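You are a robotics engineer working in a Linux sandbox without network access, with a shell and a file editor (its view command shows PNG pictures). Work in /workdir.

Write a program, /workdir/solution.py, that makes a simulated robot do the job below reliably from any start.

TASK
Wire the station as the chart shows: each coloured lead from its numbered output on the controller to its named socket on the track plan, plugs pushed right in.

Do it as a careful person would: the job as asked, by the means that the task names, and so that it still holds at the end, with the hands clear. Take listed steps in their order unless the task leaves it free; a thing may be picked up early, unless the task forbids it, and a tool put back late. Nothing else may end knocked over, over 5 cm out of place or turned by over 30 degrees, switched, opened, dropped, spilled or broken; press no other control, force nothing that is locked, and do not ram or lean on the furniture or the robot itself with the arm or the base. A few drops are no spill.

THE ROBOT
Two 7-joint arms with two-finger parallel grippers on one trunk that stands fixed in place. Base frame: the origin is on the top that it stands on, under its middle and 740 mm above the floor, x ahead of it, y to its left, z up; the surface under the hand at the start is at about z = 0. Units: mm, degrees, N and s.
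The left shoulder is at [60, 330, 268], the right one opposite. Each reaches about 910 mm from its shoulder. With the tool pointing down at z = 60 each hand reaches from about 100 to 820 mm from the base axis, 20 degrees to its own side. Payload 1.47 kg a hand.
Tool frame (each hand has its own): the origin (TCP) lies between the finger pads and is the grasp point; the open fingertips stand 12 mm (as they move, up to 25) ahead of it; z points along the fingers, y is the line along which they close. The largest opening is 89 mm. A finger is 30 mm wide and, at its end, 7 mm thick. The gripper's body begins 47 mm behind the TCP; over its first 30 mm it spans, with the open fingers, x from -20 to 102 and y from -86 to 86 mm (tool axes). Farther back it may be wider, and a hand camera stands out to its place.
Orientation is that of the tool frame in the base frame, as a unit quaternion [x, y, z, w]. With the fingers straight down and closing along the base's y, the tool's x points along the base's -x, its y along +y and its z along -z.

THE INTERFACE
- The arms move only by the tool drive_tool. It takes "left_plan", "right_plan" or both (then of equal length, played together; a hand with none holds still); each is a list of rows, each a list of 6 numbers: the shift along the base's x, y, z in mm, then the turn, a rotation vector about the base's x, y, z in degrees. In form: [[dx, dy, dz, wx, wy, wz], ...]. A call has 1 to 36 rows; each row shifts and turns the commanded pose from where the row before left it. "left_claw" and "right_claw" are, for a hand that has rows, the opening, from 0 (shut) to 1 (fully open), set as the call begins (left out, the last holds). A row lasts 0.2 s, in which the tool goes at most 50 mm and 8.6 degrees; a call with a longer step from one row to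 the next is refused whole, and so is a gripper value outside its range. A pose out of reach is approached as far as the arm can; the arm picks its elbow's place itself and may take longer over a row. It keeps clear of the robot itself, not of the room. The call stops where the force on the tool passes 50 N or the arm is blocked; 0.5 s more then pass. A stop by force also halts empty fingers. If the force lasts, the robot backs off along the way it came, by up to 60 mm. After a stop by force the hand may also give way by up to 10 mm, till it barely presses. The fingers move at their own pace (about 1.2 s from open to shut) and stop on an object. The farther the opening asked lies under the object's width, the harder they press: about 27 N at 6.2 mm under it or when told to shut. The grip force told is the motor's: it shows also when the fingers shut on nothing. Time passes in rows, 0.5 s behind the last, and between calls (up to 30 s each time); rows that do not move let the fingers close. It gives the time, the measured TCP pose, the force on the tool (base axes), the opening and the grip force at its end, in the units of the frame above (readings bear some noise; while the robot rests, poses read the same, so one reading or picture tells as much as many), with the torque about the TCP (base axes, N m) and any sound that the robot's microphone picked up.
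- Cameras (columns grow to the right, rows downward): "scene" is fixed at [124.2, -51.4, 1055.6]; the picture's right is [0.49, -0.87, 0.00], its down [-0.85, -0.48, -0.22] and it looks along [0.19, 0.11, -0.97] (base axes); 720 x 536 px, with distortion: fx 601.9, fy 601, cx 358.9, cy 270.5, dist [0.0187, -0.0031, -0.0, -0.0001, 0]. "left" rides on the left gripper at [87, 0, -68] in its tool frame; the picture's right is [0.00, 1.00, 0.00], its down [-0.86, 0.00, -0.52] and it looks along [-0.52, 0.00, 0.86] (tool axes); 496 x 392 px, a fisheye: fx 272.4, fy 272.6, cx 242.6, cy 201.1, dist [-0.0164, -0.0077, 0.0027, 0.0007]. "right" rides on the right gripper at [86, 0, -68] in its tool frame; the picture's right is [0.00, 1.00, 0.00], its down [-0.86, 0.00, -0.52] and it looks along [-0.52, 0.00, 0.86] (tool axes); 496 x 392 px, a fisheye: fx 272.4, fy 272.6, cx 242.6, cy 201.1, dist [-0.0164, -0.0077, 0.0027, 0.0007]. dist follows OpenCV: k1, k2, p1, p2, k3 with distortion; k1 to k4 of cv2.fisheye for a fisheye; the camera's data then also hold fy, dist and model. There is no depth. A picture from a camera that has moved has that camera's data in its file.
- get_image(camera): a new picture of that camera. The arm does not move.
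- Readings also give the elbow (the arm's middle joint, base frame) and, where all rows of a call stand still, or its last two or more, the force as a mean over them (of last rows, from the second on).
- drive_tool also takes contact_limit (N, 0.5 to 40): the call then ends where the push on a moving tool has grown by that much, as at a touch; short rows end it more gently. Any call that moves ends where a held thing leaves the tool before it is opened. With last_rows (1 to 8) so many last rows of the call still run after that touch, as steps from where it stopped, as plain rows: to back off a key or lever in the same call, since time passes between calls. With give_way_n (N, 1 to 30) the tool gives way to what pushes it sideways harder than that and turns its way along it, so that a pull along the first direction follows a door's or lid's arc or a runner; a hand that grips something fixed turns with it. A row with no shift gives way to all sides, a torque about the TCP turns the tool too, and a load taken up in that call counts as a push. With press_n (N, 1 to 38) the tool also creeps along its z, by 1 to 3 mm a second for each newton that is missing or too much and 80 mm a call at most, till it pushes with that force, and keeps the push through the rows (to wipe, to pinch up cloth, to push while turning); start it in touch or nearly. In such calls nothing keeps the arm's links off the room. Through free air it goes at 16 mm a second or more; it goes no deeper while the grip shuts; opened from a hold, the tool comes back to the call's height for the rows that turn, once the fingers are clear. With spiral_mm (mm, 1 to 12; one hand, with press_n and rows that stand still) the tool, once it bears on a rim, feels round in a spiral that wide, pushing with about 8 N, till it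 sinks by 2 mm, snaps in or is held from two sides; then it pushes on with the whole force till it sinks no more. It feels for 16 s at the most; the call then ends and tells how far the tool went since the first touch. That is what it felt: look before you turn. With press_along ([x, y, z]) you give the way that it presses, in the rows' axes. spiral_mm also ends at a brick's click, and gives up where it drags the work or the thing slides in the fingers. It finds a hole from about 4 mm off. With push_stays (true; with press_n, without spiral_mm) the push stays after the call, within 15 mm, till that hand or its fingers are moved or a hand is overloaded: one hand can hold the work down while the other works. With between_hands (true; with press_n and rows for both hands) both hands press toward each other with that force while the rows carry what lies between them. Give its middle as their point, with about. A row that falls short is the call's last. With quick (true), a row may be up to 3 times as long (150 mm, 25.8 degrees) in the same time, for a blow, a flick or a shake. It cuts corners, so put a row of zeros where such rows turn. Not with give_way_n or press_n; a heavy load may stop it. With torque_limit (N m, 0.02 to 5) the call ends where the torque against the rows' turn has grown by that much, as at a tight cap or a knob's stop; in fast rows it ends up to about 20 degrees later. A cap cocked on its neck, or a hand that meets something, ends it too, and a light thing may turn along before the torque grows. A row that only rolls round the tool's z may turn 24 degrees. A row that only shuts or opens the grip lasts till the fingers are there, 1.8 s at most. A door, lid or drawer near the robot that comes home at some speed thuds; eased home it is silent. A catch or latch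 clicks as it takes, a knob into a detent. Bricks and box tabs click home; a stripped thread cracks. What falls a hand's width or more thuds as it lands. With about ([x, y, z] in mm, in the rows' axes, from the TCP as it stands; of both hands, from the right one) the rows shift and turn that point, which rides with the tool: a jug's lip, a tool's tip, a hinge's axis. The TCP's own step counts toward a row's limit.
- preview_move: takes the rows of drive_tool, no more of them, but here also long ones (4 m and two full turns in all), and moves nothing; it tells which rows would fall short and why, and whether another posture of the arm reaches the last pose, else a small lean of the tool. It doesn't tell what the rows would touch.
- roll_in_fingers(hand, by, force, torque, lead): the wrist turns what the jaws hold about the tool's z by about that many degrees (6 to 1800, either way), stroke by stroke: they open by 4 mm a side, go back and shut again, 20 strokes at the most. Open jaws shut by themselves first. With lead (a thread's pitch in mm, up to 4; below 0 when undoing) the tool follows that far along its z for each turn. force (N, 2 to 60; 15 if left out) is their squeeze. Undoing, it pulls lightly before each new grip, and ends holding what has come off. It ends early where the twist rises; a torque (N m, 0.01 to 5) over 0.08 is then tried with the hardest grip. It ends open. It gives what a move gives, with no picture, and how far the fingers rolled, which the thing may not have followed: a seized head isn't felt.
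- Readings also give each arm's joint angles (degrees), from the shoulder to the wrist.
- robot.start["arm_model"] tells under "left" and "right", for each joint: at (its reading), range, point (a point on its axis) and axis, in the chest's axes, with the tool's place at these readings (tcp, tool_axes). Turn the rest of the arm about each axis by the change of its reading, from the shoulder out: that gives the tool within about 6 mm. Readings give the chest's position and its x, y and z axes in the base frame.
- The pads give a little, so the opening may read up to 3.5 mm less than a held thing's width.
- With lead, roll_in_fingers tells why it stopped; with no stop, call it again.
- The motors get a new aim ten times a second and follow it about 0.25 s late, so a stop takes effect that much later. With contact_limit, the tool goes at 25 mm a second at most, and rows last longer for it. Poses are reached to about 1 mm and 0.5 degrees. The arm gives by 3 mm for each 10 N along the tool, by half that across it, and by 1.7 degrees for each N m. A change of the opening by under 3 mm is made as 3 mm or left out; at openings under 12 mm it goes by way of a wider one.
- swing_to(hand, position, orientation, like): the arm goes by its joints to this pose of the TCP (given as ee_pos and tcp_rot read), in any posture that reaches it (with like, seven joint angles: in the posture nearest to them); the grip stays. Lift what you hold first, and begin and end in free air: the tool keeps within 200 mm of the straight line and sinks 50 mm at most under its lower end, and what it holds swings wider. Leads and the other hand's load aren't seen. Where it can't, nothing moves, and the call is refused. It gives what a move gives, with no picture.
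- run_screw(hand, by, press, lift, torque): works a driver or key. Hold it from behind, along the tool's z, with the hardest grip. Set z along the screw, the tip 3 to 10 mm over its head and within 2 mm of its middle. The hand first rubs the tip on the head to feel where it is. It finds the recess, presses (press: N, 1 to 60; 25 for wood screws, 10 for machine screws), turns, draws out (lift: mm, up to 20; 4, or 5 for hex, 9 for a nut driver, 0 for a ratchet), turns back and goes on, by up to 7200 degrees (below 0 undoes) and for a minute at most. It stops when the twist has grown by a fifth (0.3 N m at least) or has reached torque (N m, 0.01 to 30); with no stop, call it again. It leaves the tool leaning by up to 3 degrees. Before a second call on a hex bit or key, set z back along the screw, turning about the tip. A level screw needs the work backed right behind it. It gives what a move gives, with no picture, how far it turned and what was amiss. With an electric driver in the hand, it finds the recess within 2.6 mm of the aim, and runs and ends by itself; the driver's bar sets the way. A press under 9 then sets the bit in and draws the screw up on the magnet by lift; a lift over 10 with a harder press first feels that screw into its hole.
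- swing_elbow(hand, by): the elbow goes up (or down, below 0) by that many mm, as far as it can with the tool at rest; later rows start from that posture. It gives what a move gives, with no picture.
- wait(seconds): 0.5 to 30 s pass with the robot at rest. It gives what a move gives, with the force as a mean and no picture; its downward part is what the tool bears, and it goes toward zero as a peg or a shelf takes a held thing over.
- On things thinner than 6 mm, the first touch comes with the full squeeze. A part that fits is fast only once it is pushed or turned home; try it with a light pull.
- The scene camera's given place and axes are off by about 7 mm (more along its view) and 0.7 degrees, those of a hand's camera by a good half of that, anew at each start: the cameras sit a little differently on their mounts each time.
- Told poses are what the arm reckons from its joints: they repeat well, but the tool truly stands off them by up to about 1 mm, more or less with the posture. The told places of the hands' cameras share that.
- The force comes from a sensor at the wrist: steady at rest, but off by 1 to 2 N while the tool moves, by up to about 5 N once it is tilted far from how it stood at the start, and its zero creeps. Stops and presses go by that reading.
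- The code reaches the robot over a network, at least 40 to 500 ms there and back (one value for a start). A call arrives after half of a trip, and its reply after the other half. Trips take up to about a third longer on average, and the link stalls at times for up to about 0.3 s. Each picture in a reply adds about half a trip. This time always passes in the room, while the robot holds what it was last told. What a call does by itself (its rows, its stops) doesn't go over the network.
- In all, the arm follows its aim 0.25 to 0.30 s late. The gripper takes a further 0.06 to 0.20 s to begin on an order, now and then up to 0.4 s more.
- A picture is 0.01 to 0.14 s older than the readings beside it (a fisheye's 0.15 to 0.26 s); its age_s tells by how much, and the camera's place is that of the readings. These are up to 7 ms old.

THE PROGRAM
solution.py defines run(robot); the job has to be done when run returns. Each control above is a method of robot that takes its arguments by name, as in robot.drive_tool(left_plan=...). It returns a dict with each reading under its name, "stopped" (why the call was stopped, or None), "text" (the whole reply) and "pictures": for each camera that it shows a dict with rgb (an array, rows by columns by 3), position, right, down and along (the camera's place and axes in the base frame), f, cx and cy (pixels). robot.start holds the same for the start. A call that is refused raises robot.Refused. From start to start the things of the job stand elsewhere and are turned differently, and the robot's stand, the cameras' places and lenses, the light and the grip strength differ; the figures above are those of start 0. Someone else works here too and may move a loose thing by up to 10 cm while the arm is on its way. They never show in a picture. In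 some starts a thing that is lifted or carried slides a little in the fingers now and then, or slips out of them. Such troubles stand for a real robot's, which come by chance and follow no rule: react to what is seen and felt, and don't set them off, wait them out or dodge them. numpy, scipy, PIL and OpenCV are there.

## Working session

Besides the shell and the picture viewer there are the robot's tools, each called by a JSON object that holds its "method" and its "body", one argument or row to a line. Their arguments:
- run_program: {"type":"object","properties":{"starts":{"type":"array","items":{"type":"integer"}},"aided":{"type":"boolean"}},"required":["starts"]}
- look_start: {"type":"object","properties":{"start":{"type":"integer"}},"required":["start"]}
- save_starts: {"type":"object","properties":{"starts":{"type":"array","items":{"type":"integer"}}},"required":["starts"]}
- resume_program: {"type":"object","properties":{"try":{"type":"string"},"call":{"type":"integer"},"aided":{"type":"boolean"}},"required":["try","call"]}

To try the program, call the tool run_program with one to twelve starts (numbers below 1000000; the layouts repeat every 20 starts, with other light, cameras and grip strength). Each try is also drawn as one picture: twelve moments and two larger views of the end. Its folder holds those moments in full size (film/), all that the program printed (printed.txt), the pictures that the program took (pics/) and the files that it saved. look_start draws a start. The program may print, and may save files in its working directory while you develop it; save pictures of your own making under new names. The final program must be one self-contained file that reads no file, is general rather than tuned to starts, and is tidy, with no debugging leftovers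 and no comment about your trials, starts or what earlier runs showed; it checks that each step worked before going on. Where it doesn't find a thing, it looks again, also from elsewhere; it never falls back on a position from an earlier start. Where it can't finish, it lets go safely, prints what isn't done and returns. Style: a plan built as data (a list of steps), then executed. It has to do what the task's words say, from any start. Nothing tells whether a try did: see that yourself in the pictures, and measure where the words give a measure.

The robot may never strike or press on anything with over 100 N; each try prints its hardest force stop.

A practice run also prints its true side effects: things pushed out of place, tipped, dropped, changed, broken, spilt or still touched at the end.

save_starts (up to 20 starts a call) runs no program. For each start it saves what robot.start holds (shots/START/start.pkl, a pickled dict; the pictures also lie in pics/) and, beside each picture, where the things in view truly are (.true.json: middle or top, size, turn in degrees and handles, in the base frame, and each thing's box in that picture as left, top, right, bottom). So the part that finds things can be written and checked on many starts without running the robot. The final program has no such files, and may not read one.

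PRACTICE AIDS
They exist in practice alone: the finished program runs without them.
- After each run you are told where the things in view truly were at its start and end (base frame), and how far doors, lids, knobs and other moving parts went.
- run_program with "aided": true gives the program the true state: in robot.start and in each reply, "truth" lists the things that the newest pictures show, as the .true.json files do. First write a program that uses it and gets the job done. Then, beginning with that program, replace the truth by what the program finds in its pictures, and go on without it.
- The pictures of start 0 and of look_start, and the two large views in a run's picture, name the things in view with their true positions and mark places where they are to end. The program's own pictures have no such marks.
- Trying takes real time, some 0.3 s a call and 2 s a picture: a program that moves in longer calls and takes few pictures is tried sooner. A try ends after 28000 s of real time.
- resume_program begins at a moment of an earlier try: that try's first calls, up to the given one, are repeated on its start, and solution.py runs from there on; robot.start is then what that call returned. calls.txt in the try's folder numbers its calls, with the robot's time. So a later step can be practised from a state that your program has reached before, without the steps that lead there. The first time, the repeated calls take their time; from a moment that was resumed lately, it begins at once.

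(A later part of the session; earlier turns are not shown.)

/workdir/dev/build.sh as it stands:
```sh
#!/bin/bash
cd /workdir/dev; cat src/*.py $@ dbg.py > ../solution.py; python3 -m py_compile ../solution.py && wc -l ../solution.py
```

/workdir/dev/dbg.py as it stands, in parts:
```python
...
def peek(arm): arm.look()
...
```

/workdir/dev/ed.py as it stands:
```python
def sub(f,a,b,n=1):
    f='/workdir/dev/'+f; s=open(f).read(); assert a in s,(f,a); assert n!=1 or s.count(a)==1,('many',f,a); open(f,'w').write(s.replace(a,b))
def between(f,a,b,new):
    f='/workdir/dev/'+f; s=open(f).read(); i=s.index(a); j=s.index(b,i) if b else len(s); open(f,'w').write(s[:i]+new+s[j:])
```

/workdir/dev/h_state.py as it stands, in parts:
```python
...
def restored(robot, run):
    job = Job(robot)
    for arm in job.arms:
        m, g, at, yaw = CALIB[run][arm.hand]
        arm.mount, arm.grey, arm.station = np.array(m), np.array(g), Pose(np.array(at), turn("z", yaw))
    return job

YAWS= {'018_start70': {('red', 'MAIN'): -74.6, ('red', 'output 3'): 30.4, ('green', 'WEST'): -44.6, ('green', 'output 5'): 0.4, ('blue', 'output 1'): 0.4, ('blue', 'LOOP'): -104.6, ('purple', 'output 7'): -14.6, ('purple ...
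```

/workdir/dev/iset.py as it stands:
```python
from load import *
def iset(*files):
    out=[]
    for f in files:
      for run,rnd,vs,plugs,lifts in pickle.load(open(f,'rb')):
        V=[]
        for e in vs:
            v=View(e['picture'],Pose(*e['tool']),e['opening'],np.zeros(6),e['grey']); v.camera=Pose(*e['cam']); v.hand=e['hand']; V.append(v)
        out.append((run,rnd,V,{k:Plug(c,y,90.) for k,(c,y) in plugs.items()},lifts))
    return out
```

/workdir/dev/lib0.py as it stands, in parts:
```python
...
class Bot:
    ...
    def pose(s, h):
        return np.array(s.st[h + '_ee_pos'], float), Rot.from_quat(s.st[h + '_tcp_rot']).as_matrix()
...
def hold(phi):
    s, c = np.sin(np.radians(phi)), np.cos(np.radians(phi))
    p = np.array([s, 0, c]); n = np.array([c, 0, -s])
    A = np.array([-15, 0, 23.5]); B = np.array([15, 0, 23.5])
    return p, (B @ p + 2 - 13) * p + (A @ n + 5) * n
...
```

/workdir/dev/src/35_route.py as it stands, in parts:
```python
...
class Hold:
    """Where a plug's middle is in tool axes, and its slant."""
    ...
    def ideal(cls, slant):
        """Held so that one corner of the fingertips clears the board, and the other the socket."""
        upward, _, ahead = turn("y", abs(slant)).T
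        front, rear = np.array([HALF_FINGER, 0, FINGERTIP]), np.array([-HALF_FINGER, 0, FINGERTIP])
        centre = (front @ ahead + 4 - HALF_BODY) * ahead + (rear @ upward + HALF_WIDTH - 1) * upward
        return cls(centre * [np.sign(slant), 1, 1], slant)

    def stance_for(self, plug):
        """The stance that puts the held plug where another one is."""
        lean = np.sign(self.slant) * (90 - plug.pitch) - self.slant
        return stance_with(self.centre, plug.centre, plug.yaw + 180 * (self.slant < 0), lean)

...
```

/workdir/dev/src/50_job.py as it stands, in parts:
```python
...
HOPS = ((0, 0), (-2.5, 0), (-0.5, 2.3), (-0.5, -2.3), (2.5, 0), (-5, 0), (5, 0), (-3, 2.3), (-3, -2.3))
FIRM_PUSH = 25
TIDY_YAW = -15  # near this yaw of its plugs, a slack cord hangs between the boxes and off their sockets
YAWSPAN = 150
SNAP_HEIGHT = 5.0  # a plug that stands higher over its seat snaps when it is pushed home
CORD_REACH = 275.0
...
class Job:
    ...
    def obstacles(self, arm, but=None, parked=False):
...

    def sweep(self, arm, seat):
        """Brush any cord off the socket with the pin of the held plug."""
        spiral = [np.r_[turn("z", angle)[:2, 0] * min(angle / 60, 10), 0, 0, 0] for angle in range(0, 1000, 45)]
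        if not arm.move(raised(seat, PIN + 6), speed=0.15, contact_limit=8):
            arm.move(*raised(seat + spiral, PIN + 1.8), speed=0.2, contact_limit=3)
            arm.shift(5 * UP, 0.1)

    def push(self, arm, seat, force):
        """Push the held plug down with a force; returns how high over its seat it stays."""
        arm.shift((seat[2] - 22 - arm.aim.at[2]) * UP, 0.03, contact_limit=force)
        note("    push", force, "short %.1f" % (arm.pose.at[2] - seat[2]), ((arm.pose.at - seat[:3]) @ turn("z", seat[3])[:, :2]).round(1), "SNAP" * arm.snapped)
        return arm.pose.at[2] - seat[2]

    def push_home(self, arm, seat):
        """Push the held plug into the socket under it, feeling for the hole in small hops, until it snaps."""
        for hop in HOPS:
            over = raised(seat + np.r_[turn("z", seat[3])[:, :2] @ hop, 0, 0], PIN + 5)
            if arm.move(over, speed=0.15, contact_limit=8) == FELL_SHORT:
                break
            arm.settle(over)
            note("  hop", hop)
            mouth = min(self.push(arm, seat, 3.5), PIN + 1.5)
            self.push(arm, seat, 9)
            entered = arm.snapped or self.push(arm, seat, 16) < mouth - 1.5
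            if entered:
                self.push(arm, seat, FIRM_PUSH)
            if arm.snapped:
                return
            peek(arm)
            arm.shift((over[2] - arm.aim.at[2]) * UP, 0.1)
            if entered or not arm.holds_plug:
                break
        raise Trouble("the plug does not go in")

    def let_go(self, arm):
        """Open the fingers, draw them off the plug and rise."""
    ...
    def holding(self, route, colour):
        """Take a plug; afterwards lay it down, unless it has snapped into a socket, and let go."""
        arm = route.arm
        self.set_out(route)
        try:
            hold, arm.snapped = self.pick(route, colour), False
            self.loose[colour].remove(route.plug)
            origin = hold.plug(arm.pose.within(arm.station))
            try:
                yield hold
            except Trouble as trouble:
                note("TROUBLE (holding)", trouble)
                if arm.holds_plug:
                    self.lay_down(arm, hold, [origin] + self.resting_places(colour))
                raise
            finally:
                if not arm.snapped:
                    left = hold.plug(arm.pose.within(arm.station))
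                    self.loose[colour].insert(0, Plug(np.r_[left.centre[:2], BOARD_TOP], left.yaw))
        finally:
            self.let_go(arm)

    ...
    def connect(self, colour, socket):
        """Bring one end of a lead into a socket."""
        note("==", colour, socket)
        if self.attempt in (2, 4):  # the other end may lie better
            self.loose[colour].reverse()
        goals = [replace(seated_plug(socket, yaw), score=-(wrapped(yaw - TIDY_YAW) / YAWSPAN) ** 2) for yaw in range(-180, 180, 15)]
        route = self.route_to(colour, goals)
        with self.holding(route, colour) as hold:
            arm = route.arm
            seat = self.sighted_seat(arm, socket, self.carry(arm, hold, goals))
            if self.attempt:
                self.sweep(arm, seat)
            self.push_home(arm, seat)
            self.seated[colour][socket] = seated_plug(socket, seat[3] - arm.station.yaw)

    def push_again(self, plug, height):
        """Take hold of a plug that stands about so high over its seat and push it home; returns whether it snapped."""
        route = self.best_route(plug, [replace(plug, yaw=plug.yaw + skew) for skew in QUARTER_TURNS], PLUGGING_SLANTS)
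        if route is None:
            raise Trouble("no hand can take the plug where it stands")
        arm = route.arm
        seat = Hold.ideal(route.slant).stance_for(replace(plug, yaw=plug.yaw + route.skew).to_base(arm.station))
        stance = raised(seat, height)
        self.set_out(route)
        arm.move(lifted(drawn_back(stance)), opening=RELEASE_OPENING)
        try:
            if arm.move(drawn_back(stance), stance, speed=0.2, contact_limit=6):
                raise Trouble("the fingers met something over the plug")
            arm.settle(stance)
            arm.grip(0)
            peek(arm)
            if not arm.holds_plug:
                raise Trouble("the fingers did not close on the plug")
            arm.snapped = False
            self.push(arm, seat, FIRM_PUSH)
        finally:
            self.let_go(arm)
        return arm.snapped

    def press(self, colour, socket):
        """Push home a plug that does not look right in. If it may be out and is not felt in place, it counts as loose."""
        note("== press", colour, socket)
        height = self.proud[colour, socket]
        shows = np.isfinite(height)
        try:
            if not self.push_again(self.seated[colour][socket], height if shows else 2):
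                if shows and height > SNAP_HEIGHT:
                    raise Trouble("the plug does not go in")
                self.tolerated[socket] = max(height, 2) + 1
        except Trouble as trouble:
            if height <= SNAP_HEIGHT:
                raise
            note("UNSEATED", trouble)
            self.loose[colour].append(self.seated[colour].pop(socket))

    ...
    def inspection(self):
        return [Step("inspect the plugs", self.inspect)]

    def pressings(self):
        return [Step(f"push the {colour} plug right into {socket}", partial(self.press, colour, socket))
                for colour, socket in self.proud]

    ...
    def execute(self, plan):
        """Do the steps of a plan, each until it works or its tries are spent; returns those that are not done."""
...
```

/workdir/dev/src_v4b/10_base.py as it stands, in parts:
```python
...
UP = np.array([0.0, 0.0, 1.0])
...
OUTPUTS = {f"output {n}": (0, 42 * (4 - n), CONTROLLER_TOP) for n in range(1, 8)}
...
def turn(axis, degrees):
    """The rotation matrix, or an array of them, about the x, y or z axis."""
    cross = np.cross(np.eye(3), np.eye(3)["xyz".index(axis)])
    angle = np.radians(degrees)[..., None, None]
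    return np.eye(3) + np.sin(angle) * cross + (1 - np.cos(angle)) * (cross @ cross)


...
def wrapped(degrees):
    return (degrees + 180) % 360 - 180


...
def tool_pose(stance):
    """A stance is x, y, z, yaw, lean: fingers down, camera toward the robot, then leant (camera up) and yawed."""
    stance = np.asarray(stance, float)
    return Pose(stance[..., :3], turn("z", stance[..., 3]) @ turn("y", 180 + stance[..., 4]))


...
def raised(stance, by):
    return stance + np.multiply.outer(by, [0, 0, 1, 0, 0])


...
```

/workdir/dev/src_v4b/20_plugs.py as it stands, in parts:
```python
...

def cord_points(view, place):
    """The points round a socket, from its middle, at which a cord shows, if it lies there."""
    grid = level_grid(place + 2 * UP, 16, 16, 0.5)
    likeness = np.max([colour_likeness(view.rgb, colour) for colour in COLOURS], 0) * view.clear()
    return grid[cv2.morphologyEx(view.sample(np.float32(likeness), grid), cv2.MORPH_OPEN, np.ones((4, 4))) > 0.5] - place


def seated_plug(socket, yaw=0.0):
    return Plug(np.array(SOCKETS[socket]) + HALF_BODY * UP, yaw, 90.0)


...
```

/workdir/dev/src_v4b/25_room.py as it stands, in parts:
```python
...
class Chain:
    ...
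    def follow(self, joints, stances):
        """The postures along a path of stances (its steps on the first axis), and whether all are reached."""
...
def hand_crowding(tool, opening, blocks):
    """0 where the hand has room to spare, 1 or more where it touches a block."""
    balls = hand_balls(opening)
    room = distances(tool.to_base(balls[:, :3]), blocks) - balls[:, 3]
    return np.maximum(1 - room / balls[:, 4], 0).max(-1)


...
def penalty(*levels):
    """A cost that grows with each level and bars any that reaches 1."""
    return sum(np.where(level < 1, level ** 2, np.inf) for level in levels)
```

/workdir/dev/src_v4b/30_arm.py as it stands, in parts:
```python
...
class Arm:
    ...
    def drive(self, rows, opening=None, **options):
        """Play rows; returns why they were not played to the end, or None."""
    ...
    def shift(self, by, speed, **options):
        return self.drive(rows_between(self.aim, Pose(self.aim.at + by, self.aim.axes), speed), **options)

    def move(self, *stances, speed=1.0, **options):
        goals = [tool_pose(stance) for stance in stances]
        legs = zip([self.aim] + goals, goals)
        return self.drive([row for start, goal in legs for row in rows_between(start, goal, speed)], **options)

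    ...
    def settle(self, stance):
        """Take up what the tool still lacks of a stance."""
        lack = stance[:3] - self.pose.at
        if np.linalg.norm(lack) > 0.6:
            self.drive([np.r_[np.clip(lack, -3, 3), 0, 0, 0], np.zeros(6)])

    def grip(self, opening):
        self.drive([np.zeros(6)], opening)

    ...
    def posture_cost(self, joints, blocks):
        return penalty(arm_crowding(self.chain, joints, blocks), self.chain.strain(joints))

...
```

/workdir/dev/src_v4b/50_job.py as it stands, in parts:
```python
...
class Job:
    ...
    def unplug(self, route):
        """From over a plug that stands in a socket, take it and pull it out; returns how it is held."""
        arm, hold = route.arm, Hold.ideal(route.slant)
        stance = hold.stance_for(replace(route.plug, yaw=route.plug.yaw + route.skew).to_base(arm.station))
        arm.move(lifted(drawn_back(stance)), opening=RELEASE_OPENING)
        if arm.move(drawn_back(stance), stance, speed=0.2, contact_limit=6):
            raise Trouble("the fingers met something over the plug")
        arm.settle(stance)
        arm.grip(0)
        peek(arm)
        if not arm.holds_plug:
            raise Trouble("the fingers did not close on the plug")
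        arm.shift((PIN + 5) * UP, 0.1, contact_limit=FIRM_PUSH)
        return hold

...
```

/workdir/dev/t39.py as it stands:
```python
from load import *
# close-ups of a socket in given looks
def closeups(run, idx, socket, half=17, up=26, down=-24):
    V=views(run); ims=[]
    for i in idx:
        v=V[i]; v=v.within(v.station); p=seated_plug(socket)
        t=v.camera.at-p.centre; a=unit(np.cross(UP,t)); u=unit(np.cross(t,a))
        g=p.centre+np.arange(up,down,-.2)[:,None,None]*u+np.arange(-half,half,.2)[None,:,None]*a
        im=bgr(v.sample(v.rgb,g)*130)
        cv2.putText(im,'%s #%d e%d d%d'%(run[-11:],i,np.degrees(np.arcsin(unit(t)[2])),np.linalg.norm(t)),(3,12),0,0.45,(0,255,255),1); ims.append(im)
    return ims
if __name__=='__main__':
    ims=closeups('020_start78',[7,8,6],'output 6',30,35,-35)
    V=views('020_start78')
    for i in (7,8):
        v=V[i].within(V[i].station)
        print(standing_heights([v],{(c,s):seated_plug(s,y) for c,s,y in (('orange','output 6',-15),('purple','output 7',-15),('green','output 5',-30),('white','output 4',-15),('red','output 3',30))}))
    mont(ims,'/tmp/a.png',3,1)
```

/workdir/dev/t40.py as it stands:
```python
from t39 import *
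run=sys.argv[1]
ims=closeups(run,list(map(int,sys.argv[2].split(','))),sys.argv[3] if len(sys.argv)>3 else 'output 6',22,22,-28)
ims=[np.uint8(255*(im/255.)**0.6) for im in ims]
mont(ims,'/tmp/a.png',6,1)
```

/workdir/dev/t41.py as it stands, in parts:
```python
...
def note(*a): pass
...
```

View /tmp/a.png

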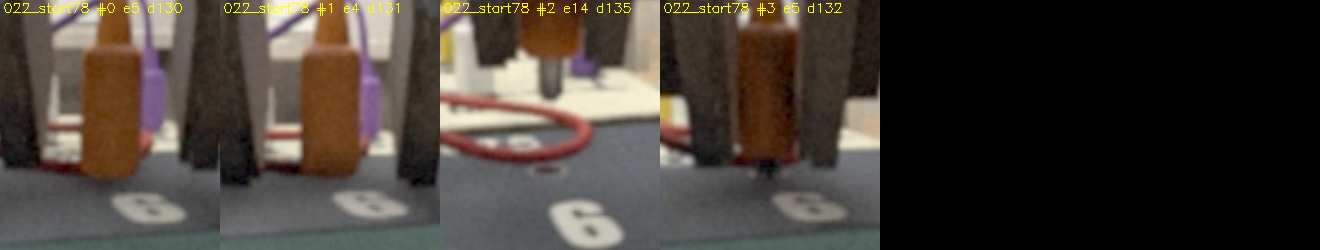

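```bash
cd /workdir/dev; cat t35.py; python3 t35.py set18.pkl 2>&1 | grep -v fits | cut -c1-200; grep -h "seated?" ../runs/018_start7[028]/trace.txt
```

```text
from iset import *
def note(*a): pass
import load; load.note=note
for run,rnd,vs,plugs,lifts in iset(*sys.argv[1:]):
    h=standing_heights(vs,plugs); print(run[-2:],rnd,{k[1]:float(x) for k,x in h.items() if x>1.4},{k[1]:x for k,x in lifts.items()})
60 0 {} {}
61 0 {} {}
64 0 {} {}
65 0 {} {}
66 0 {} {}
66 1 {} {}
66 2 {} {}
66 3 {'output 6': 1.5} {}
68 0 {} {}
69 0 {} {}
70 0 {'output 6': 2.0} {}
70 1 {} {}
72 0 {'output 4': 1.5} {}
72 1 {'output 4': 1.5} {}
75 0 {} {}
76 0 {} {}
78 0 {'output 6': 3.0} {}
78 1 {'output 6': 3.0} {}
  seated? {'MAIN': -1.0, 'output 3': 0.0, 'LAMPS': 0.0, 'output 6': 2.0, 'YARD': -0.5, 'output 2': 0.0, 'WEST': 1.0, 'output 5': 0.0, 'output 1': -0.5, 'LOOP': 0.0, 'output 7': -1.5, 'SIGNAL': 1.0, 'output 4': 1.0, 'EAST': 1.0}
  seated? {'MAIN': -1.5, 'output 3': 0.0, 'LAMPS': 0.0, 'output 6': 1.0, 'YARD': -1.0, 'output 2': 0.0, 'WEST': 0.5, 'output 5': 0.5, 'output 1': -1.0, 'LOOP': 0.0, 'output 7': -1.5, 'SIGNAL': 0.5, 'output 4': 1.0, 'EAST': 0.5}
  seated? {'MAIN': -1.0, 'output 3': 0.0, 'LAMPS': 0.0, 'output 6': 0.5, 'YARD': -1.5, 'output 2': 0.5, 'WEST': 0.0, 'output 5': 0.0, 'output 1': -0.5, 'LOOP': 0.0, 'output 7': -0.5, 'SIGNAL': 0.5, 'output 4': 2.0, 'EAST': 1.0}
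  seated? {'MAIN': -1.0, 'output 3': 0.0, 'LAMPS': 0.0, 'output 6': 0.5, 'YARD': -1.5, 'output 2': 0.5, 'WEST': 0.0, 'output 5': 0.0, 'output 1': -1.0, 'LOOP': -1.0, 'output 7': -0.5, 'SIGNAL': 0.5, 'output 4': 1.5, 'EAST': 1.0}
  seated? {'MAIN': -2.0, 'output 3': -0.5, 'LAMPS': 0.0, 'output 6': 2.5, 'YARD': 0.0, 'output 2': 0.0, 'WEST': 1.0, 'output 5': -0.5, 'output 1': -1.0, 'LOOP': 1.0, 'output 7': -1.5, 'SIGNAL': 0.5, 'output 4': 1.0, 'EAST': 1.5}
  seated? {'MAIN': -1.0, 'output 3': -0.5, 'LAMPS': 0.0, 'output 6': 3.0, 'YARD': 0.0, 'output 2': 0.0, 'WEST': 0.5, 'output 5': 0.0, 'output 1': -1.5, 'LOOP': 1.0, 'output 7': -1.5, 'SIGNAL': 0.5, 'output 4': 1.5, 'EAST': 1.5}
```

```bash
cd /workdir/dev; python3 - <<'EOF'
from ed import *
between('src/20_plugs.py','def cord_points','def seated_plug','')
sub('src/50_job.py','''TIDY_YAW = -15  # near this yaw of its plugs, a slack cord hangs between the boxes and off their sockets
YAWSPAN = 150
''','')
sub('src/50_job.py','FIRM_PUSH = 25\n','''# A cord hangs as its plugs are turned. Near these yaws the slack stays off the other sockets.
TIDY_YAWS = {**dict.fromkeys(OUTPUTS, 0),
             "LAMPS": -45, "WEST": -45, "LOOP": -90, "MAIN": -15, "YARD": -75, "EAST": -60, "SIGNAL": 45}
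FIRM_PUSH = 25
YAWSPAN = 120
''')
sub('src/50_job.py','''        goals = [replace(seated_plug(socket, yaw), score=-(wrapped(yaw - TIDY_YAW) / YAWSPAN) ** 2) for yaw in range(-180, 180, 15)]
''','''        goals = [replace(seated_plug(socket, TIDY_YAWS[socket] + off), score=-(off / YAWSPAN) ** 2) for off in range(-180, 180, 15)]
''')
between('src/50_job.py','    def sweep(','    def push(','')
sub('src/50_job.py','''            if self.attempt:
                self.sweep(arm, seat)
            self.push_home(arm, seat)
''','''            self.push_home(arm, hold, seat)
''')
sub('src/50_job.py','''    def push_home(self, arm, seat):''','''    def push_firmly(self, arm, hold, seat, blocks):
        """Push the held plug home. If it does not snap, a cord may be under it: turning it to and fro works that out."""
        self.push(arm, seat, FIRM_PUSH)
        for way in () if arm.snapped else (5, -5):
            plug = hold.plug(arm.pose)
            stances = np.array([hold.stance_for(replace(plug, yaw=plug.yaw + way * count)) for count in range(1, 9)])
            hand = hand_crowding(tool_pose(raised(stances, max(seat[2] + 1 - arm.pose.at[2], 0))), arm.opening, blocks)
            costs = arm.posture_cost(arm.chain.follow(arm.joints, stances)[0], blocks) + penalty(hand)
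            rows = [np.r_[np.zeros(5), way]] * np.isfinite(costs.cumsum()).sum()
            note("    wring", way * len(rows))
            arm.drive(rows + [-row for row in rows], press_n=15, press_along=[0, 0, -1],
                      about=(plug.centre - arm.pose.at).tolist())
            self.push(arm, seat, FIRM_PUSH)

    def push_home(self, arm, hold, seat):''')
sub('src/50_job.py','''                self.push(arm, seat, FIRM_PUSH)
            if arm.snapped:''','''                self.push_firmly(arm, hold, seat, self.obstacles(arm))
            if arm.snapped:''')
sub('src/50_job.py','''        arm = route.arm
        seat = Hold.ideal(route.slant).stance_for(''','''        arm, hold = route.arm, Hold.ideal(route.slant)
        seat = hold.stance_for(''')
sub('src/50_job.py','''            arm.snapped = False
            self.push(arm, seat, FIRM_PUSH)
''','''            arm.snapped = False
            self.push_firmly(arm, hold, seat, self.obstacles(arm, plug))
''')
sub('src/50_job.py','self.tolerated[socket] = max(height, 2) + 1','self.tolerated[socket] += 0.5 if shows else np.inf')
EOF
(python3 dry.py 0 1 2 3 4 5 6 7 8 9 > /tmp/d1.txt &  python3 dry.py 10 11 12 13 14 15 16 17 18 19 > /tmp/d2.txt; wait); cat /tmp/d1.txt /tmp/d2.txt | grep -v wired
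```

```text
0 23s  MA:r.1/-15  3:r.1/-30  WE:r.1/-45  5:l.0/0    1:r.1/0    LO:l.7/-60  7:l.3/-15  SI:r.8/-45  4:l.1/15   EA:l.7/-60  YA:r.7/-90  2:r.1/-15  LA:l.3/-45  6:l.2/0   
1 22s  MA:r.2/-15  3:r.0/0    WE:r.1/-45  5:l.0/-15  1:r.3/0    LO:l.8/-60  7:l.1/0    SI:l.3/30   4:l.1/0    EA:l.6/0    YA:r.6/-75  2:r.0/0    LA:l.2/-45  6:l.2/0   
2 22s  MA:r.1/-15  3:r.1/-30  WE:r.1/-45  5:l.0/0    1:l.1/15   LO:l.6/-60  7:l.3/-15  SI:r.6/45   4:l.1/15   EA:l.6/-60  YA:r.8/-75  2:r.1/-15  LA:l.3/-60  6:l.2/0   
3 22s  MA:r.2/-15  3:r.2/15   WE:r.3/-60  5:l.2/45   1:l1.3/60   LO:l.7/-60  7:l.1/15   SI:l.1/30   4:l.4/0    EA:l.6/-60  YA:r.8/-75  2:r.3/15   LA:l.4/-45  6:l.6/30  
4 22s  MA:r.2/0    3:r.1/0    WE:r.1/-45  5:l.0/0    1:l.0/15   LO:l.6/-60  7:l.3/-15  SI:r.3/30   4:l.0/0    EA:l.6/-60  YA:r.7/-90  2:r.0/0    LA:l.1/-60  6:l.2/0   
5 22s  MA:r.1/-15  3:r.0/-15  WE:r.1/-45  5:l.0/15   1:r.1/15   LO:r.9/-105 7:l.1/0    SI:l.2/30   4:l.5/30   EA:l.5/0    YA:r.6/-75  2:r.0/0    LA:l.3/-45  6:l.2/0   
6 24s  MA:r.1/-15  3:r.1/45   WE:r.2/-45  5:l.0/0    1:l.8/45   LO:l1.1/-60  7:r.0/-15  SI:l.1/30   4:l.2/15   EA:l.6/-60  YA:r.6/-75  2:r.1/0    LA:l.4/-45  6:l.3/15  
7 25s  MA:l.2/0    3:r.6/75   WE:r.3/-15  5:l.3/45   1:l1.4/45   LO:l1.0/0    7:l.2/15   SI:l.1/30   4:l.9/-15  EA:l.4/0    YA:r.9/-90  2:r.2/0    LA:l.6/0    6:l1.1/15  
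8 23s  MA:l.2/0    3:r.0/0    WE:r.2/-45  5:l.1/30   1:r.9/15   LO:l.8/-60  7:l.1/15   SI:l.1/30   4:l.3/0    EA:l.6/-60  YA:r.6/-75  2:r.1/15   LA:l.4/-45  6:l.4/15  
9 23s  MA:r.1/-15  3:r.1/-30  WE:r.1/-45  5:l.0/0    1:r.1/0    LO:l.6/-60  7:l.3/-15  SI:r.8/-45  4:l.1/15   EA:l.6/-60  YA:r.6/-75  2:r.1/-15  LA:l.3/-60  6:l.2/0   
10 22s  MA:l.2/-15  3:r.1/-30  WE:r.1/-45  5:l.0/0    1:r.1/0    LO:l.6/-60  7:l.3/-15  SI:r.6/45   4:l.1/15   EA:l.6/-60  YA:r.7/-75  2:r.1/-15  LA:l.2/-60  6:l.2/0   
11 22s  MA:r.1/-15  3:r.1/-15  WE:l.1/-45  5:l.0/0    1:l.1/15   LO:l.6/-60  7:l.3/-15  SI:r.8/45   4:l.1/15   EA:l.6/0    YA:r.7/-90  2:r.1/-15  LA:l.2/-45  6:l.2/0   
12 23s  MA:l.2/-15  3:r.0/-15  WE:r.1/-45  5:l.0/15   1:r.1/0    LO:r.9/-105 7:l.1/0    SI:l.3/30   4:l.3/30   EA:l.5/0    YA:r.6/-75  2:r.0/0    LA:l.3/-45  6:l.2/0   
13 22s  MA:l.2/-15  3:r.0/-15  WE:r.1/-45  5:l.0/15   1:r.1/15   LO:l.7/-60  7:l.1/0    SI:l.1/30   4:l.4/30   EA:l.5/0    YA:r.6/-75  2:r.0/0    LA:l.4/-45  6:l.2/0   
14 25s  MA:r.1/-15  3:r.2/-45  WE:r.1/-45  5:l.6/0    1:r.2/-15  LO:l.6/-60  7:r1.2/-45  SI:l.6/60   4:l.4/-75  EA:l.5/0    YA:r.5/-75  2:r.2/-15  LA:l.2/-60  6:l.3/0   
15 23s  MA:r.2/-15  3:r.0/0    WE:l.1/-45  5:l.0/0    1:l.0/15   LO:l.6/-60  7:l.3/-15  SI:r.5/45   4:l.1/0    EA:l.6/0    YA:r.7/-75  2:r.0/0    LA:l.3/-45  6:l.2/0   
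16 23s  MA:r.2/-15  3:r.0/0    WE:r.1/-45  5:l.0/0    1:l.0/15   LO:l.6/-60  7:l.3/-15  SI:r.3/45   4:l.1/0    EA:l.6/-60  YA:r.7/-75  2:r.0/0    LA:l.2/-60  6:l.2/0   
17 23s  MA:r.2/-15  3:r.0/0    WE:l1.2/-75  5:l.4/15   1:l1.1/60   LO:l1.1/0    7:r.0/0    SI:l.1/30   4:l.3/15   EA:l.4/0    YA:r.8/-75  2:r.5/0    LA:l.4/-60  6:l.8/0   
18 22s  MA:r.1/-15  3:r.0/-15  WE:r.1/-45  5:l.0/15   1:r.1/0    LO:l.7/-60  7:l.3/-15  SI:r.8/-45  4:l.3/15   EA:l.6/0    YA:r.6/-75  2:r.0/0    LA:l.2/-45  6:l.5/-15 
19 23s  MA:r.2/-15  3:r.0/-15  WE:r.1/-45  5:l.0/15   1:r.1/15   LO:r.9/-105 7:l.1/0    SI:l.3/30   4:l.4/30   EA:l.4/0    YA:r.5/-75  2:r.1/0    LA:l.3/-45  6:l.2/0   
```

```bash
cd /workdir/dev; python3 - <<'EOF'
from ed import *
sub('src/50_job.py','''TIDY_YAWS = {**dict.fromkeys(OUTPUTS, 0),
             "LAMPS": -45, "WEST": -45, "LOOP": -90, "MAIN": -15, "YARD": -75, "EAST": -60, "SIGNAL": 45}
''','''TIDY_YAWS = {**dict.fromkeys(OUTPUTS, 15),
             "LAMPS": -45, "WEST": -45, "LOOP": -90, "MAIN": -10, "YARD": -75, "EAST": -60, "SIGNAL": 45}
''')
sub('src/50_job.py','YAWSPAN = 120\n','')
sub('src/50_job.py','YAWSPAN','120')
EOF
cat h_sweep.py; cat > h_twist.py <<'EOF'
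def run(robot):
    job = restored(robot, '018_start78'); job.doubt = (0,)
    arm = job.arms[1]
    st = arm.pose.stance
    seat = np.r_[226.8, -106.6, 80.3, st[3:]]
    for (c, s), y in YAWS['018_start78'].items():
        if s != 'output 6': job.seated[c][s] = seated_plug(s, y)
    hold = Hold.ideal(42)
    job.push_home(arm, hold, seat)
    job.seated['orange']['output 6'] = seated_plug('output 6', -14.7)
    job.let_go(arm)
    for _ in range(4):
        job.execute(job.pressings())
        job.execute(job.inspection())
        if not job.proud: break
    print(job.proud)
EOF
./build.sh h_state.py h_twist.py
```

```text
def run(robot):
    from_run = '018_start78' if abs(robot.start['right_ee_pos'][1] + 106.3) < 0.5 else '018_start70'
    job = restored(robot, from_run); job.doubt = (0,)
    arm = job.arms[1]
    st = arm.pose.stance; z = {'018_start78': 80.3, '018_start70': 81.4}[from_run]
    seat = np.r_[{'018_start78': [226.8, -106.6], '018_start70': [225.7, -105.8]}[from_run], z, st[3:]]
    seat = job.prepared_seat(arm, 'output 6', seat)
    job.push_home(arm, seat)
    job.let_go(arm)
    wiring = {"blue": ("output 1", "LOOP"), "yellow": ("output 2", "YARD"), "red": ("output 3", "MAIN"),"white": ("output 4", "EAST"), "green": ("output 5", "WEST"), "orange": ("output 6", "LAMPS"),"purple": ("output 7", "SIGNAL")}
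    job.wiring = wiring
    for c, ss in wiring.items():
        for s in ss: job.seated[c][s] = seated_plug(s, YAWS[from_run][c, s])
    job.execute(job.inspection())
    job.proud = {('orange', 'output 6'): 0.0, ('white', 'EAST'): 0.0, ('red', 'MAIN'): np.inf}
    job.execute(job.pressings())
    job.execute(job.inspection())
    job.execute(job.ending())
1486 ../solution.py
```

{"method": "resume_program", "body": {
  "try": "018_start78",
  "call": 544
}}

```text
start 78: the program ran to its end; ended at 1077 s after 47 calls; force stops 0; side effects: none; picture: runs/023_start78/film.png
truly, at the start (base frame, mm): red lead middle [340.0, -244.0, 14.0]; red plug middle [231.0, -217.0, 18.0], turned 85.0 degrees; red plug middle [228.0, -250.0, 18.0], turned 85.0 degrees; blue lead middle [383.0, 232.0, 14.0]; blue plug middle [275.0, 258.0, 18.0], turned 85.0 degrees; blue plug middle [272.0, 225.0, 18.0], turned 85.0 degrees; yellow lead middle [327.0, -384.0, 14.0]; yellow plug middle [219.0, -357.0, 18.0], turned 85.0 degrees; yellow plug middle [216.0, -389.0, 18.0], turned 85.0 degrees; green lead middle [377.0, 165.0, 14.0]; green plug middle [269.0, 191.0, 18.0], turned 85.0 degrees; green plug middle [266.0, 158.0, 18.0], turned 85.0 degrees; white lead middle [389.0, 298.0, 14.0]; white plug middle [281.0, 325.0, 18.0], turned 85.0 degrees; white plug middle [278.0, 292.0, 18.0], turned 85.0 degrees; purple lead middle [333.0, -314.0, 14.0]
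truly, at the end (base frame, mm): red lead middle [294.0, -68.0, 70.0]; red plug middle [367.0, -40.0, 52.0], turned 8.0 degrees; red plug middle [258.0, 12.0, 61.0], turned 114.0 degrees; blue lead middle [370.0, 29.0, 69.0]; blue plug middle [407.0, -39.0, 52.0], turned -21.0 degrees; blue plug middle [266.0, 95.0, 61.0], turned 84.0 degrees; yellow lead middle [321.0, -72.0, 106.0]; yellow plug middle [427.0, -131.0, 51.0], turned 9.0 degrees; yellow plug middle [262.0, 53.0, 61.0], turned 100.0 degrees; green lead middle [331.0, 6.0, 68.0]; green plug middle [251.0, -72.0, 61.0], turned -35.0 degrees; green plug middle [375.0, 44.0, 52.0], turned 39.0 degrees; white lead middle [349.0, -55.0, 84.0]; white plug middle [359.0, -125.0, 52.0], turned 9.0 degrees; white plug middle [255.0, -30.0, 61.0], turned 70.0 degrees; purple lead middle [340.0, -119.0, 80.0]
{}
cpu 1 t 1077 calls 47
```

```bash
cd /workdir/dev; grep -E "push|press|wring|TROUBLE|Error|seated|^[lr] " ../runs/023_start78/trace.txt | cut -c1-250
```

```text
    push 3.5 short 10.3 [0.  0.4] 
    push 9 short 6.1 [-0.2  0.2] 
    push 16 short 2.4 [-0.7  0.6] SNAP
    push 25 short -1.7 [-1.6  0.8] SNAP
  seated? {'MAIN': -2.0, 'output 3': 0.0, 'LAMPS': 0.0, 'output 6': 1.0, 'YARD': 0.0, 'output 2': 0.0, 'WEST': -0.5, 'output 5': 0.0, 'output 1': -1.0, 'LOOP': 1.0, 'output 7': -1.5, 'SIGNAL': 1.0, 'output 4': 1.0, 'EAST': 1.0}
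```

```bash
cd /workdir/dev; python3 - <<'EOF'
from ed import *
sub('h_twist.py',"    job.push_home(arm, hold, seat)\n","""    arm.move(raised(seat, 15), speed=0.15); arm.settle(raised(seat, 15))
    for f in (3.5, 9, 14): job.push(arm, seat, f)
    peek(arm)
""")
EOF
./build.sh h_state.py h_twist.py
```

```text
1488 ../solution.py
```

{"method": "resume_program", "body": {
  "try": "018_start78",
  "call": 544
}}

```text
start 78: the program ran to its end; ended at 1320 s after 205 calls; force stops 0; side effects: none; picture: runs/024_start78/film.png
truly, at the start (base frame, mm): red lead middle [340.0, -244.0, 14.0]; red plug middle [231.0, -217.0, 18.0], turned 85.0 degrees; red plug middle [228.0, -250.0, 18.0], turned 85.0 degrees; blue lead middle [383.0, 232.0, 14.0]; blue plug middle [275.0, 258.0, 18.0], turned 85.0 degrees; blue plug middle [272.0, 225.0, 18.0], turned 85.0 degrees; yellow lead middle [327.0, -384.0, 14.0]; yellow plug middle [219.0, -357.0, 18.0], turned 85.0 degrees; yellow plug middle [216.0, -389.0, 18.0], turned 85.0 degrees; green lead middle [377.0, 165.0, 14.0]; green plug middle [269.0, 191.0, 18.0], turned 85.0 degrees; green plug middle [266.0, 158.0, 18.0], turned 85.0 degrees; white lead middle [389.0, 298.0, 14.0]; white plug middle [281.0, 325.0, 18.0], turned 85.0 degrees; white plug middle [278.0, 292.0, 18.0], turned 85.0 degrees; purple lead middle [333.0, -314.0, 14.0]
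truly, at the end (base frame, mm): red lead middle [295.0, -67.0, 69.0]; red plug middle [367.0, -40.0, 52.0], turned 8.0 degrees; red plug middle [258.0, 12.0, 61.0], turned 114.0 degrees; blue lead middle [370.0, 29.0, 69.0]; blue plug middle [407.0, -39.0, 52.0], turned -21.0 degrees; blue plug middle [266.0, 95.0, 61.0], turned 83.0 degrees; yellow lead middle [321.0, -72.0, 106.0]; yellow plug middle [427.0, -131.0, 51.0], turned 9.0 degrees; yellow plug middle [262.0, 53.0, 61.0], turned 100.0 degrees; green lead middle [331.0, 6.0, 68.0]; green plug middle [251.0, -72.0, 61.0], turned -35.0 degrees; green plug middle [375.0, 44.0, 52.0], turned 39.0 degrees; white lead middle [349.0, -56.0, 84.0]; white plug middle [359.0, -125.0, 52.0], turned 9.0 degrees; white plug middle [255.0, -30.0, 61.0], turned 70.0 degrees; purple lead middle [339.0, -119.0, 79.0]
{('orange', 'output 6'): np.float64(3.0)}
cpu 6 t 1320 calls 205
```

```bash
cd /workdir/dev; grep -E "push|press|wring|TROUBLE|Error|seated|^[lr] " ../runs/024_start78/trace.txt | cut -c1-250
```

```text
    push 3.5 short 9.6 [0.2 0.3] 
    push 9 short 6.3 [-0.4  0.6] 
    push 14 short 4.1 [-0.1  0.6] 
  seated? {'MAIN': -1.0, 'output 3': 0.0, 'LAMPS': 0.0, 'output 6': 3.5, 'YARD': 0.0, 'output 2': 0.0, 'WEST': 0.5, 'output 5': 0.0, 'output 1': -1.0, 'LOOP': 1.0, 'output 7': -1.5, 'SIGNAL': 1.0, 'output 4': 1.0, 'EAST': 1.0}
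== press orange output 6
l 0.20 s35 k0 | l 0.22 s30 k0 | l 0.23 s42 k0 | r 0.24 s42 k0
    push 25 short -2.6 [-0.4 -0.7] SNAP
  seated? {'MAIN': -1.0, 'output 3': -0.5, 'LAMPS': 0.0, 'output 6': 3.0, 'YARD': 0.0, 'output 2': 0.0, 'WEST': 0.5, 'output 5': 0.0, 'output 1': -1.5, 'LOOP': 1.0, 'output 7': -1.5, 'SIGNAL': 0.5, 'output 4': 1.0, 'EAST': 1.0}
== press orange output 6
l 0.20 s35 k0 | l 0.22 s30 k0 | l 0.23 s42 k0 | r 0.24 s42 k0
    push 25 short 1.0 [ 0.2 -0.9] 
    wring 40
   .109 t1171 l n=16 {'press_n': 15, 'about': [20.491669389647228, -7.398012364754877, -19.90927901230532]} at 226.3 -107.5 80.8 err -0.1 -0.4 -1.4/0.3 F -1.7 5.9 15.0 op 12.5 J [93, 9, -17, 139, -69, 29, -62] 
    push 25 short -2.8 [ 2.1 -0.5] 
    wring -30
   .111 t1177 l n=12 {'press_n': 15, 'about': [20.674892890904204, -7.228088106071297, -19.78186134806333]} at 228.6 -107.7 76.9 err 0.2 -0.3 -1.5/0.3 F 1.8 6.5 17.0 op 12.0 J [91, 10, -15, 139, -69, 29, -62] 
    push 25 short -3.0 [ 1.9 -0.8] 
  seated? {'MAIN': -1.5, 'output 3': 0.0, 'LAMPS': 0.0, 'output 6': 3.0, 'YARD': 0.0, 'output 2': 0.0, 'WEST': 1.0, 'output 5': 0.0, 'output 1': -1.0, 'LOOP': 1.0, 'output 7': -1.5, 'SIGNAL': 1.0, 'output 4': 1.0, 'EAST': 1.0}
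== press orange output 6
l 0.20 s35 k0 | l 0.22 s30 k0 | l 0.23 s42 k0 | r 0.24 s42 k0
    push 25 short 1.7 [ 0.7 -0.6] 
    wring 40
   .163 t1257 l n=16 {'press_n': 15, 'about': [20.49474920155089, -7.385832669933151, -19.910630905392452]} at 226.6 -107.2 80.2 err -0.4 -0.2 -2.7/0.1 F -1.7 4.9 14.5 op 12.5 J [89, 9, -13, 139, -69, 29, -62] 
    push 25 short -2.6 [ 2.1 -0.3] 
    wring -30
   .165 t1264 l n=12 {'press_n': 15, 'about': [20.642770418077134, -7.496778479175717, -19.715294418654267]} at 228.4 -107.5 77.8 err 0.0 -0.3 -0.8/0.3 F 0.0 5.3 16.4 op 12.0 J [87, 10, -11, 139, -70, 29, -61] 
    push 25 short -2.9 [ 2.1 -0.4] 
  seated? {'MAIN': -1.5, 'output 3': 0.0, 'LAMPS': 0.0, 'output 6': 3.0, 'YARD': 0.0, 'output 2': 0.0, 'WEST': 0.0, 'output 5': 0.0, 'output 1': -1.0, 'LOOP': 1.0, 'output 7': -1.0, 'SIGNAL': 1.0, 'output 4': 1.0, 'EAST': 1.0}
```

```bash
cd /workdir/dev; cat > h_fork.py <<'EOF'
def run(robot):
    job = restored(robot, '018_start78'); job.doubt = (0,)
    arm = job.arms[1]
    st = arm.pose.stance
    seat = np.r_[226.8, -106.6, 80.3, st[3:]]
    for (c, s), y in YAWS['018_start78'].items(): job.seated[c][s] = seated_plug(s, y)
    arm.move(raised(seat, 15), speed=0.15); arm.settle(raised(seat, 15))
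    for f in (3.5, 9, 14, 18): job.push(arm, seat, f)
    arm.grip(23)
    peek(arm)
    ahead = turn("z", seat[3])[:, 0]
    arm.move(raised(seat, 3), speed=0.1)
    job.push(arm, seat, 3)
    arm.shift(0.7 * UP, 0.1)
    peek(arm)
    arm.shift(34 * ahead, 0.1, contact_limit=10)
    peek(arm)
    arm.move(raised(arm.aim.stance, 6), raised(seat, 2), speed=0.15, contact_limit=8)
    peek(arm)
    arm.grip(0); arm.snapped = False
    job.push(arm, seat, 25)
    arm.grip(23)
    peek(arm)
    job.let_go(arm)
    job.execute(job.inspection())
EOF
./build.sh h_state.py h_fork.py
```

```text
1495 ../solution.py
```

{"method": "resume_program", "body": {
  "try": "018_start78",
  "call": 544
}}

```text
start 78: the program ran to its end; ended at 1094 s after 67 calls; force stops 0; side effects: none; picture: runs/025_start78/film.png
truly, at the start (base frame, mm): red lead middle [340.0, -244.0, 14.0]; red plug middle [231.0, -217.0, 18.0], turned 85.0 degrees; red plug middle [228.0, -250.0, 18.0], turned 85.0 degrees; blue lead middle [383.0, 232.0, 14.0]; blue plug middle [275.0, 258.0, 18.0], turned 85.0 degrees; blue plug middle [272.0, 225.0, 18.0], turned 85.0 degrees; yellow lead middle [327.0, -384.0, 14.0]; yellow plug middle [219.0, -357.0, 18.0], turned 85.0 degrees; yellow plug middle [216.0, -389.0, 18.0], turned 85.0 degrees; green lead middle [377.0, 165.0, 14.0]; green plug middle [269.0, 191.0, 18.0], turned 85.0 degrees; green plug middle [266.0, 158.0, 18.0], turned 85.0 degrees; white lead middle [389.0, 298.0, 14.0]; white plug middle [281.0, 325.0, 18.0], turned 85.0 degrees; white plug middle [278.0, 292.0, 18.0], turned 85.0 degrees; purple lead middle [333.0, -314.0, 14.0]
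truly, at the end (base frame, mm): red lead middle [296.0, -70.0, 71.0]; red plug middle [367.0, -40.0, 52.0], turned 8.0 degrees; red plug middle [258.0, 12.0, 61.0], turned 114.0 degrees; blue lead middle [370.0, 29.0, 69.0]; blue plug middle [407.0, -39.0, 52.0], turned -21.0 degrees; blue plug middle [266.0, 95.0, 61.0], turned 84.0 degrees; yellow lead middle [322.0, -72.0, 106.0]; yellow plug middle [427.0, -131.0, 51.0], turned 9.0 degrees; yellow plug middle [262.0, 53.0, 61.0], turned 100.0 degrees; green lead middle [331.0, 7.0, 68.0]; green plug middle [251.0, -72.0, 61.0], turned -35.0 degrees; green plug middle [375.0, 44.0, 52.0], turned 39.0 degrees; white lead middle [349.0, -55.0, 84.0]; white plug middle [359.0, -125.0, 52.0], turned 9.0 degrees; white plug middle [255.0, -30.0, 61.0], turned 70.0 degrees; purple lead middle [340.0, -119.0, 80.0]
cpu 2 t 1094 calls 67
```

```bash
cd /workdir/dev; grep -v swing ../runs/025_start78/trace.txt | grep -v look | cut -c1-125 | sed -n 3,40p;  grep seated ../runs/025_start78/trace.txt; python3 t40.py 025_start78 0,1,2,3,4,5
```

```text
   .3 t1011 r n=28 {'contact_limit': 3.5} at 227.0 -106.4 90.7 err -0.1 0.4 32.4/0.1 F -1.1 0.1 0.0 op 12.0 J [78, -14, 2, 16
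    push 3.5 short 10.4 [0.1 0.3] 
   .4 t1013 r n=24 {'contact_limit': 9} at 227.3 -106.3 87.0 err 0.3 0.1 28.7/0.1 F 0.1 -0.6 0.9 op 12.0 J [78, -13, 3, 163, 
    push 9 short 6.7 [0.4 0.5] 
   .5 t1015 r n=21 {'contact_limit': 14} at 227.0 -106.2 84.4 err -0.3 0.1 26.1/0.2 F 0.5 0.2 -2.8 op 12.0 J [78, -13, 3, 163
    push 14 short 4.1 [0.  0.4] 
   .6 t1017 r n=19 {'contact_limit': 18} at 226.7 -105.7 84.4 err -0.3 0.5 26.1/0.7 F -0.6 -2.0 4.4 op 12.0 J [78, -12, 3, 16
    push 18 short 4.1 [-0.4  0.8] SNAP
   .7 t1019 r n=1  at 226.7 -105.7 84.4 err 0.0 0.0 0.0/0.0 F -0.5 -0.4 -0.1 op 22.9 J [78, -12, 3, 162, -53, 55, -37] 
   .10 t1021 r n=2  at 227.5 -107.6 81.8 err 0.7 -1.0 -1.5/1.0 F -0.6 -0.2 0.0 op 22.9 J [77, -13, 2, 164, -54, 52, -38] 
   .11 t1023 r n=19 {'contact_limit': 3} at 227.1 -107.1 77.0 err 0.3 -0.5 18.7/1.0 F -0.4 -0.4 0.9 op 23.1 J [77, -12, 3, 16
    push 3 short -3.3 [ 0.5 -0.4] SNAP
   .12 t1024 r n=1  at 227.3 -107.3 78.1 err 0.2 -0.2 0.4/0.0 F -0.2 -0.1 0.2 op 22.9 J [77, -12, 3, 163, -55, 52, -37] 
   .15 t1028 r n=8 {'contact_limit': 10} at 259.3 -119.2 78.3 err 0.3 -0.2 0.6/0.0 F -1.4 -0.1 0.3 op 22.9 J [72, -13, -1, 16
   .18 t1031 r n=6 {'contact_limit': 8} at 227.4 -107.0 82.0 err 0.6 -0.4 -0.3/0.2 F -0.5 -0.3 0.0 op 22.9 J [76, -12, 4, 163
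   .21 t1034 r n=1  at 227.3 -106.7 82.0 err 0.5 -0.1 -0.3/0.2 F -0.4 0.4 0.3 op 12.0 J [76, -12, 4, 163, -54, 54, -37] 
   .22 t1037 r n=18 {'contact_limit': 25} at 227.1 -106.3 78.6 err 0.3 0.3 20.3/0.7 F 0.2 -0.6 1.5 op 12.0 J [76, -11, 4, 162
    push 25 short -1.7 [0.2 0.4] 
   .23 t1038 r n=1  at 226.9 -107.3 78.5 err -0.2 -1.0 -0.1/0.7 F -0.4 -0.4 0.1 op 22.9 J [76, -12, 4, 163, -54, 53, -37] 
   .26 t1040 r n=1  at 226.9 -107.3 78.5 err -0.2 -1.0 -0.1/0.7 F -0.6 -0.4 0.2 op 22.9 J [76, -12, 4, 163, -54, 53, -37] 
   .27 t1042 r n=5 {'contact_limit': 6} at 201.4 -97.9 107.4 err -0.4 -1.2 -0.7/0.7 F -0.6 -0.5 0.2 op 22.9 J [80, -17, 7, 16
   .28 t1045 r n=6 {'contact_limit': 6} at 201.8 -97.3 154.1 err -0.0 -0.6 -0.9/0.7 F -0.4 -0.1 0.0 op 22.9 J [81, -25, 8, 15
  fits {'MAIN': '0.39', 'output 3': '0.64', 'LAMPS': '0.57', 'output 6': '0.49', 'YARD': '0.50', 'output 2': '0.52', 'WEST': 
  seated? {'MAIN': -1.5, 'output 3': 0.0, 'LAMPS': 0.0, 'output 6': 0.5, 'YARD': 0.0, 'output 2': 0.0, 'WEST': 0.5, 'output 5
  seated? {'MAIN': -1.5, 'output 3': 0.0, 'LAMPS': 0.0, 'output 6': 0.5, 'YARD': 0.0, 'output 2': 0.0, 'WEST': 0.5, 'output 5': 0.0, 'output 1': -1.0, 'LOOP': 1.0, 'output 7': -1.0, 'SIGNAL': 1.0, 'output 4': 0.5, 'EAST': 1.0}
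```

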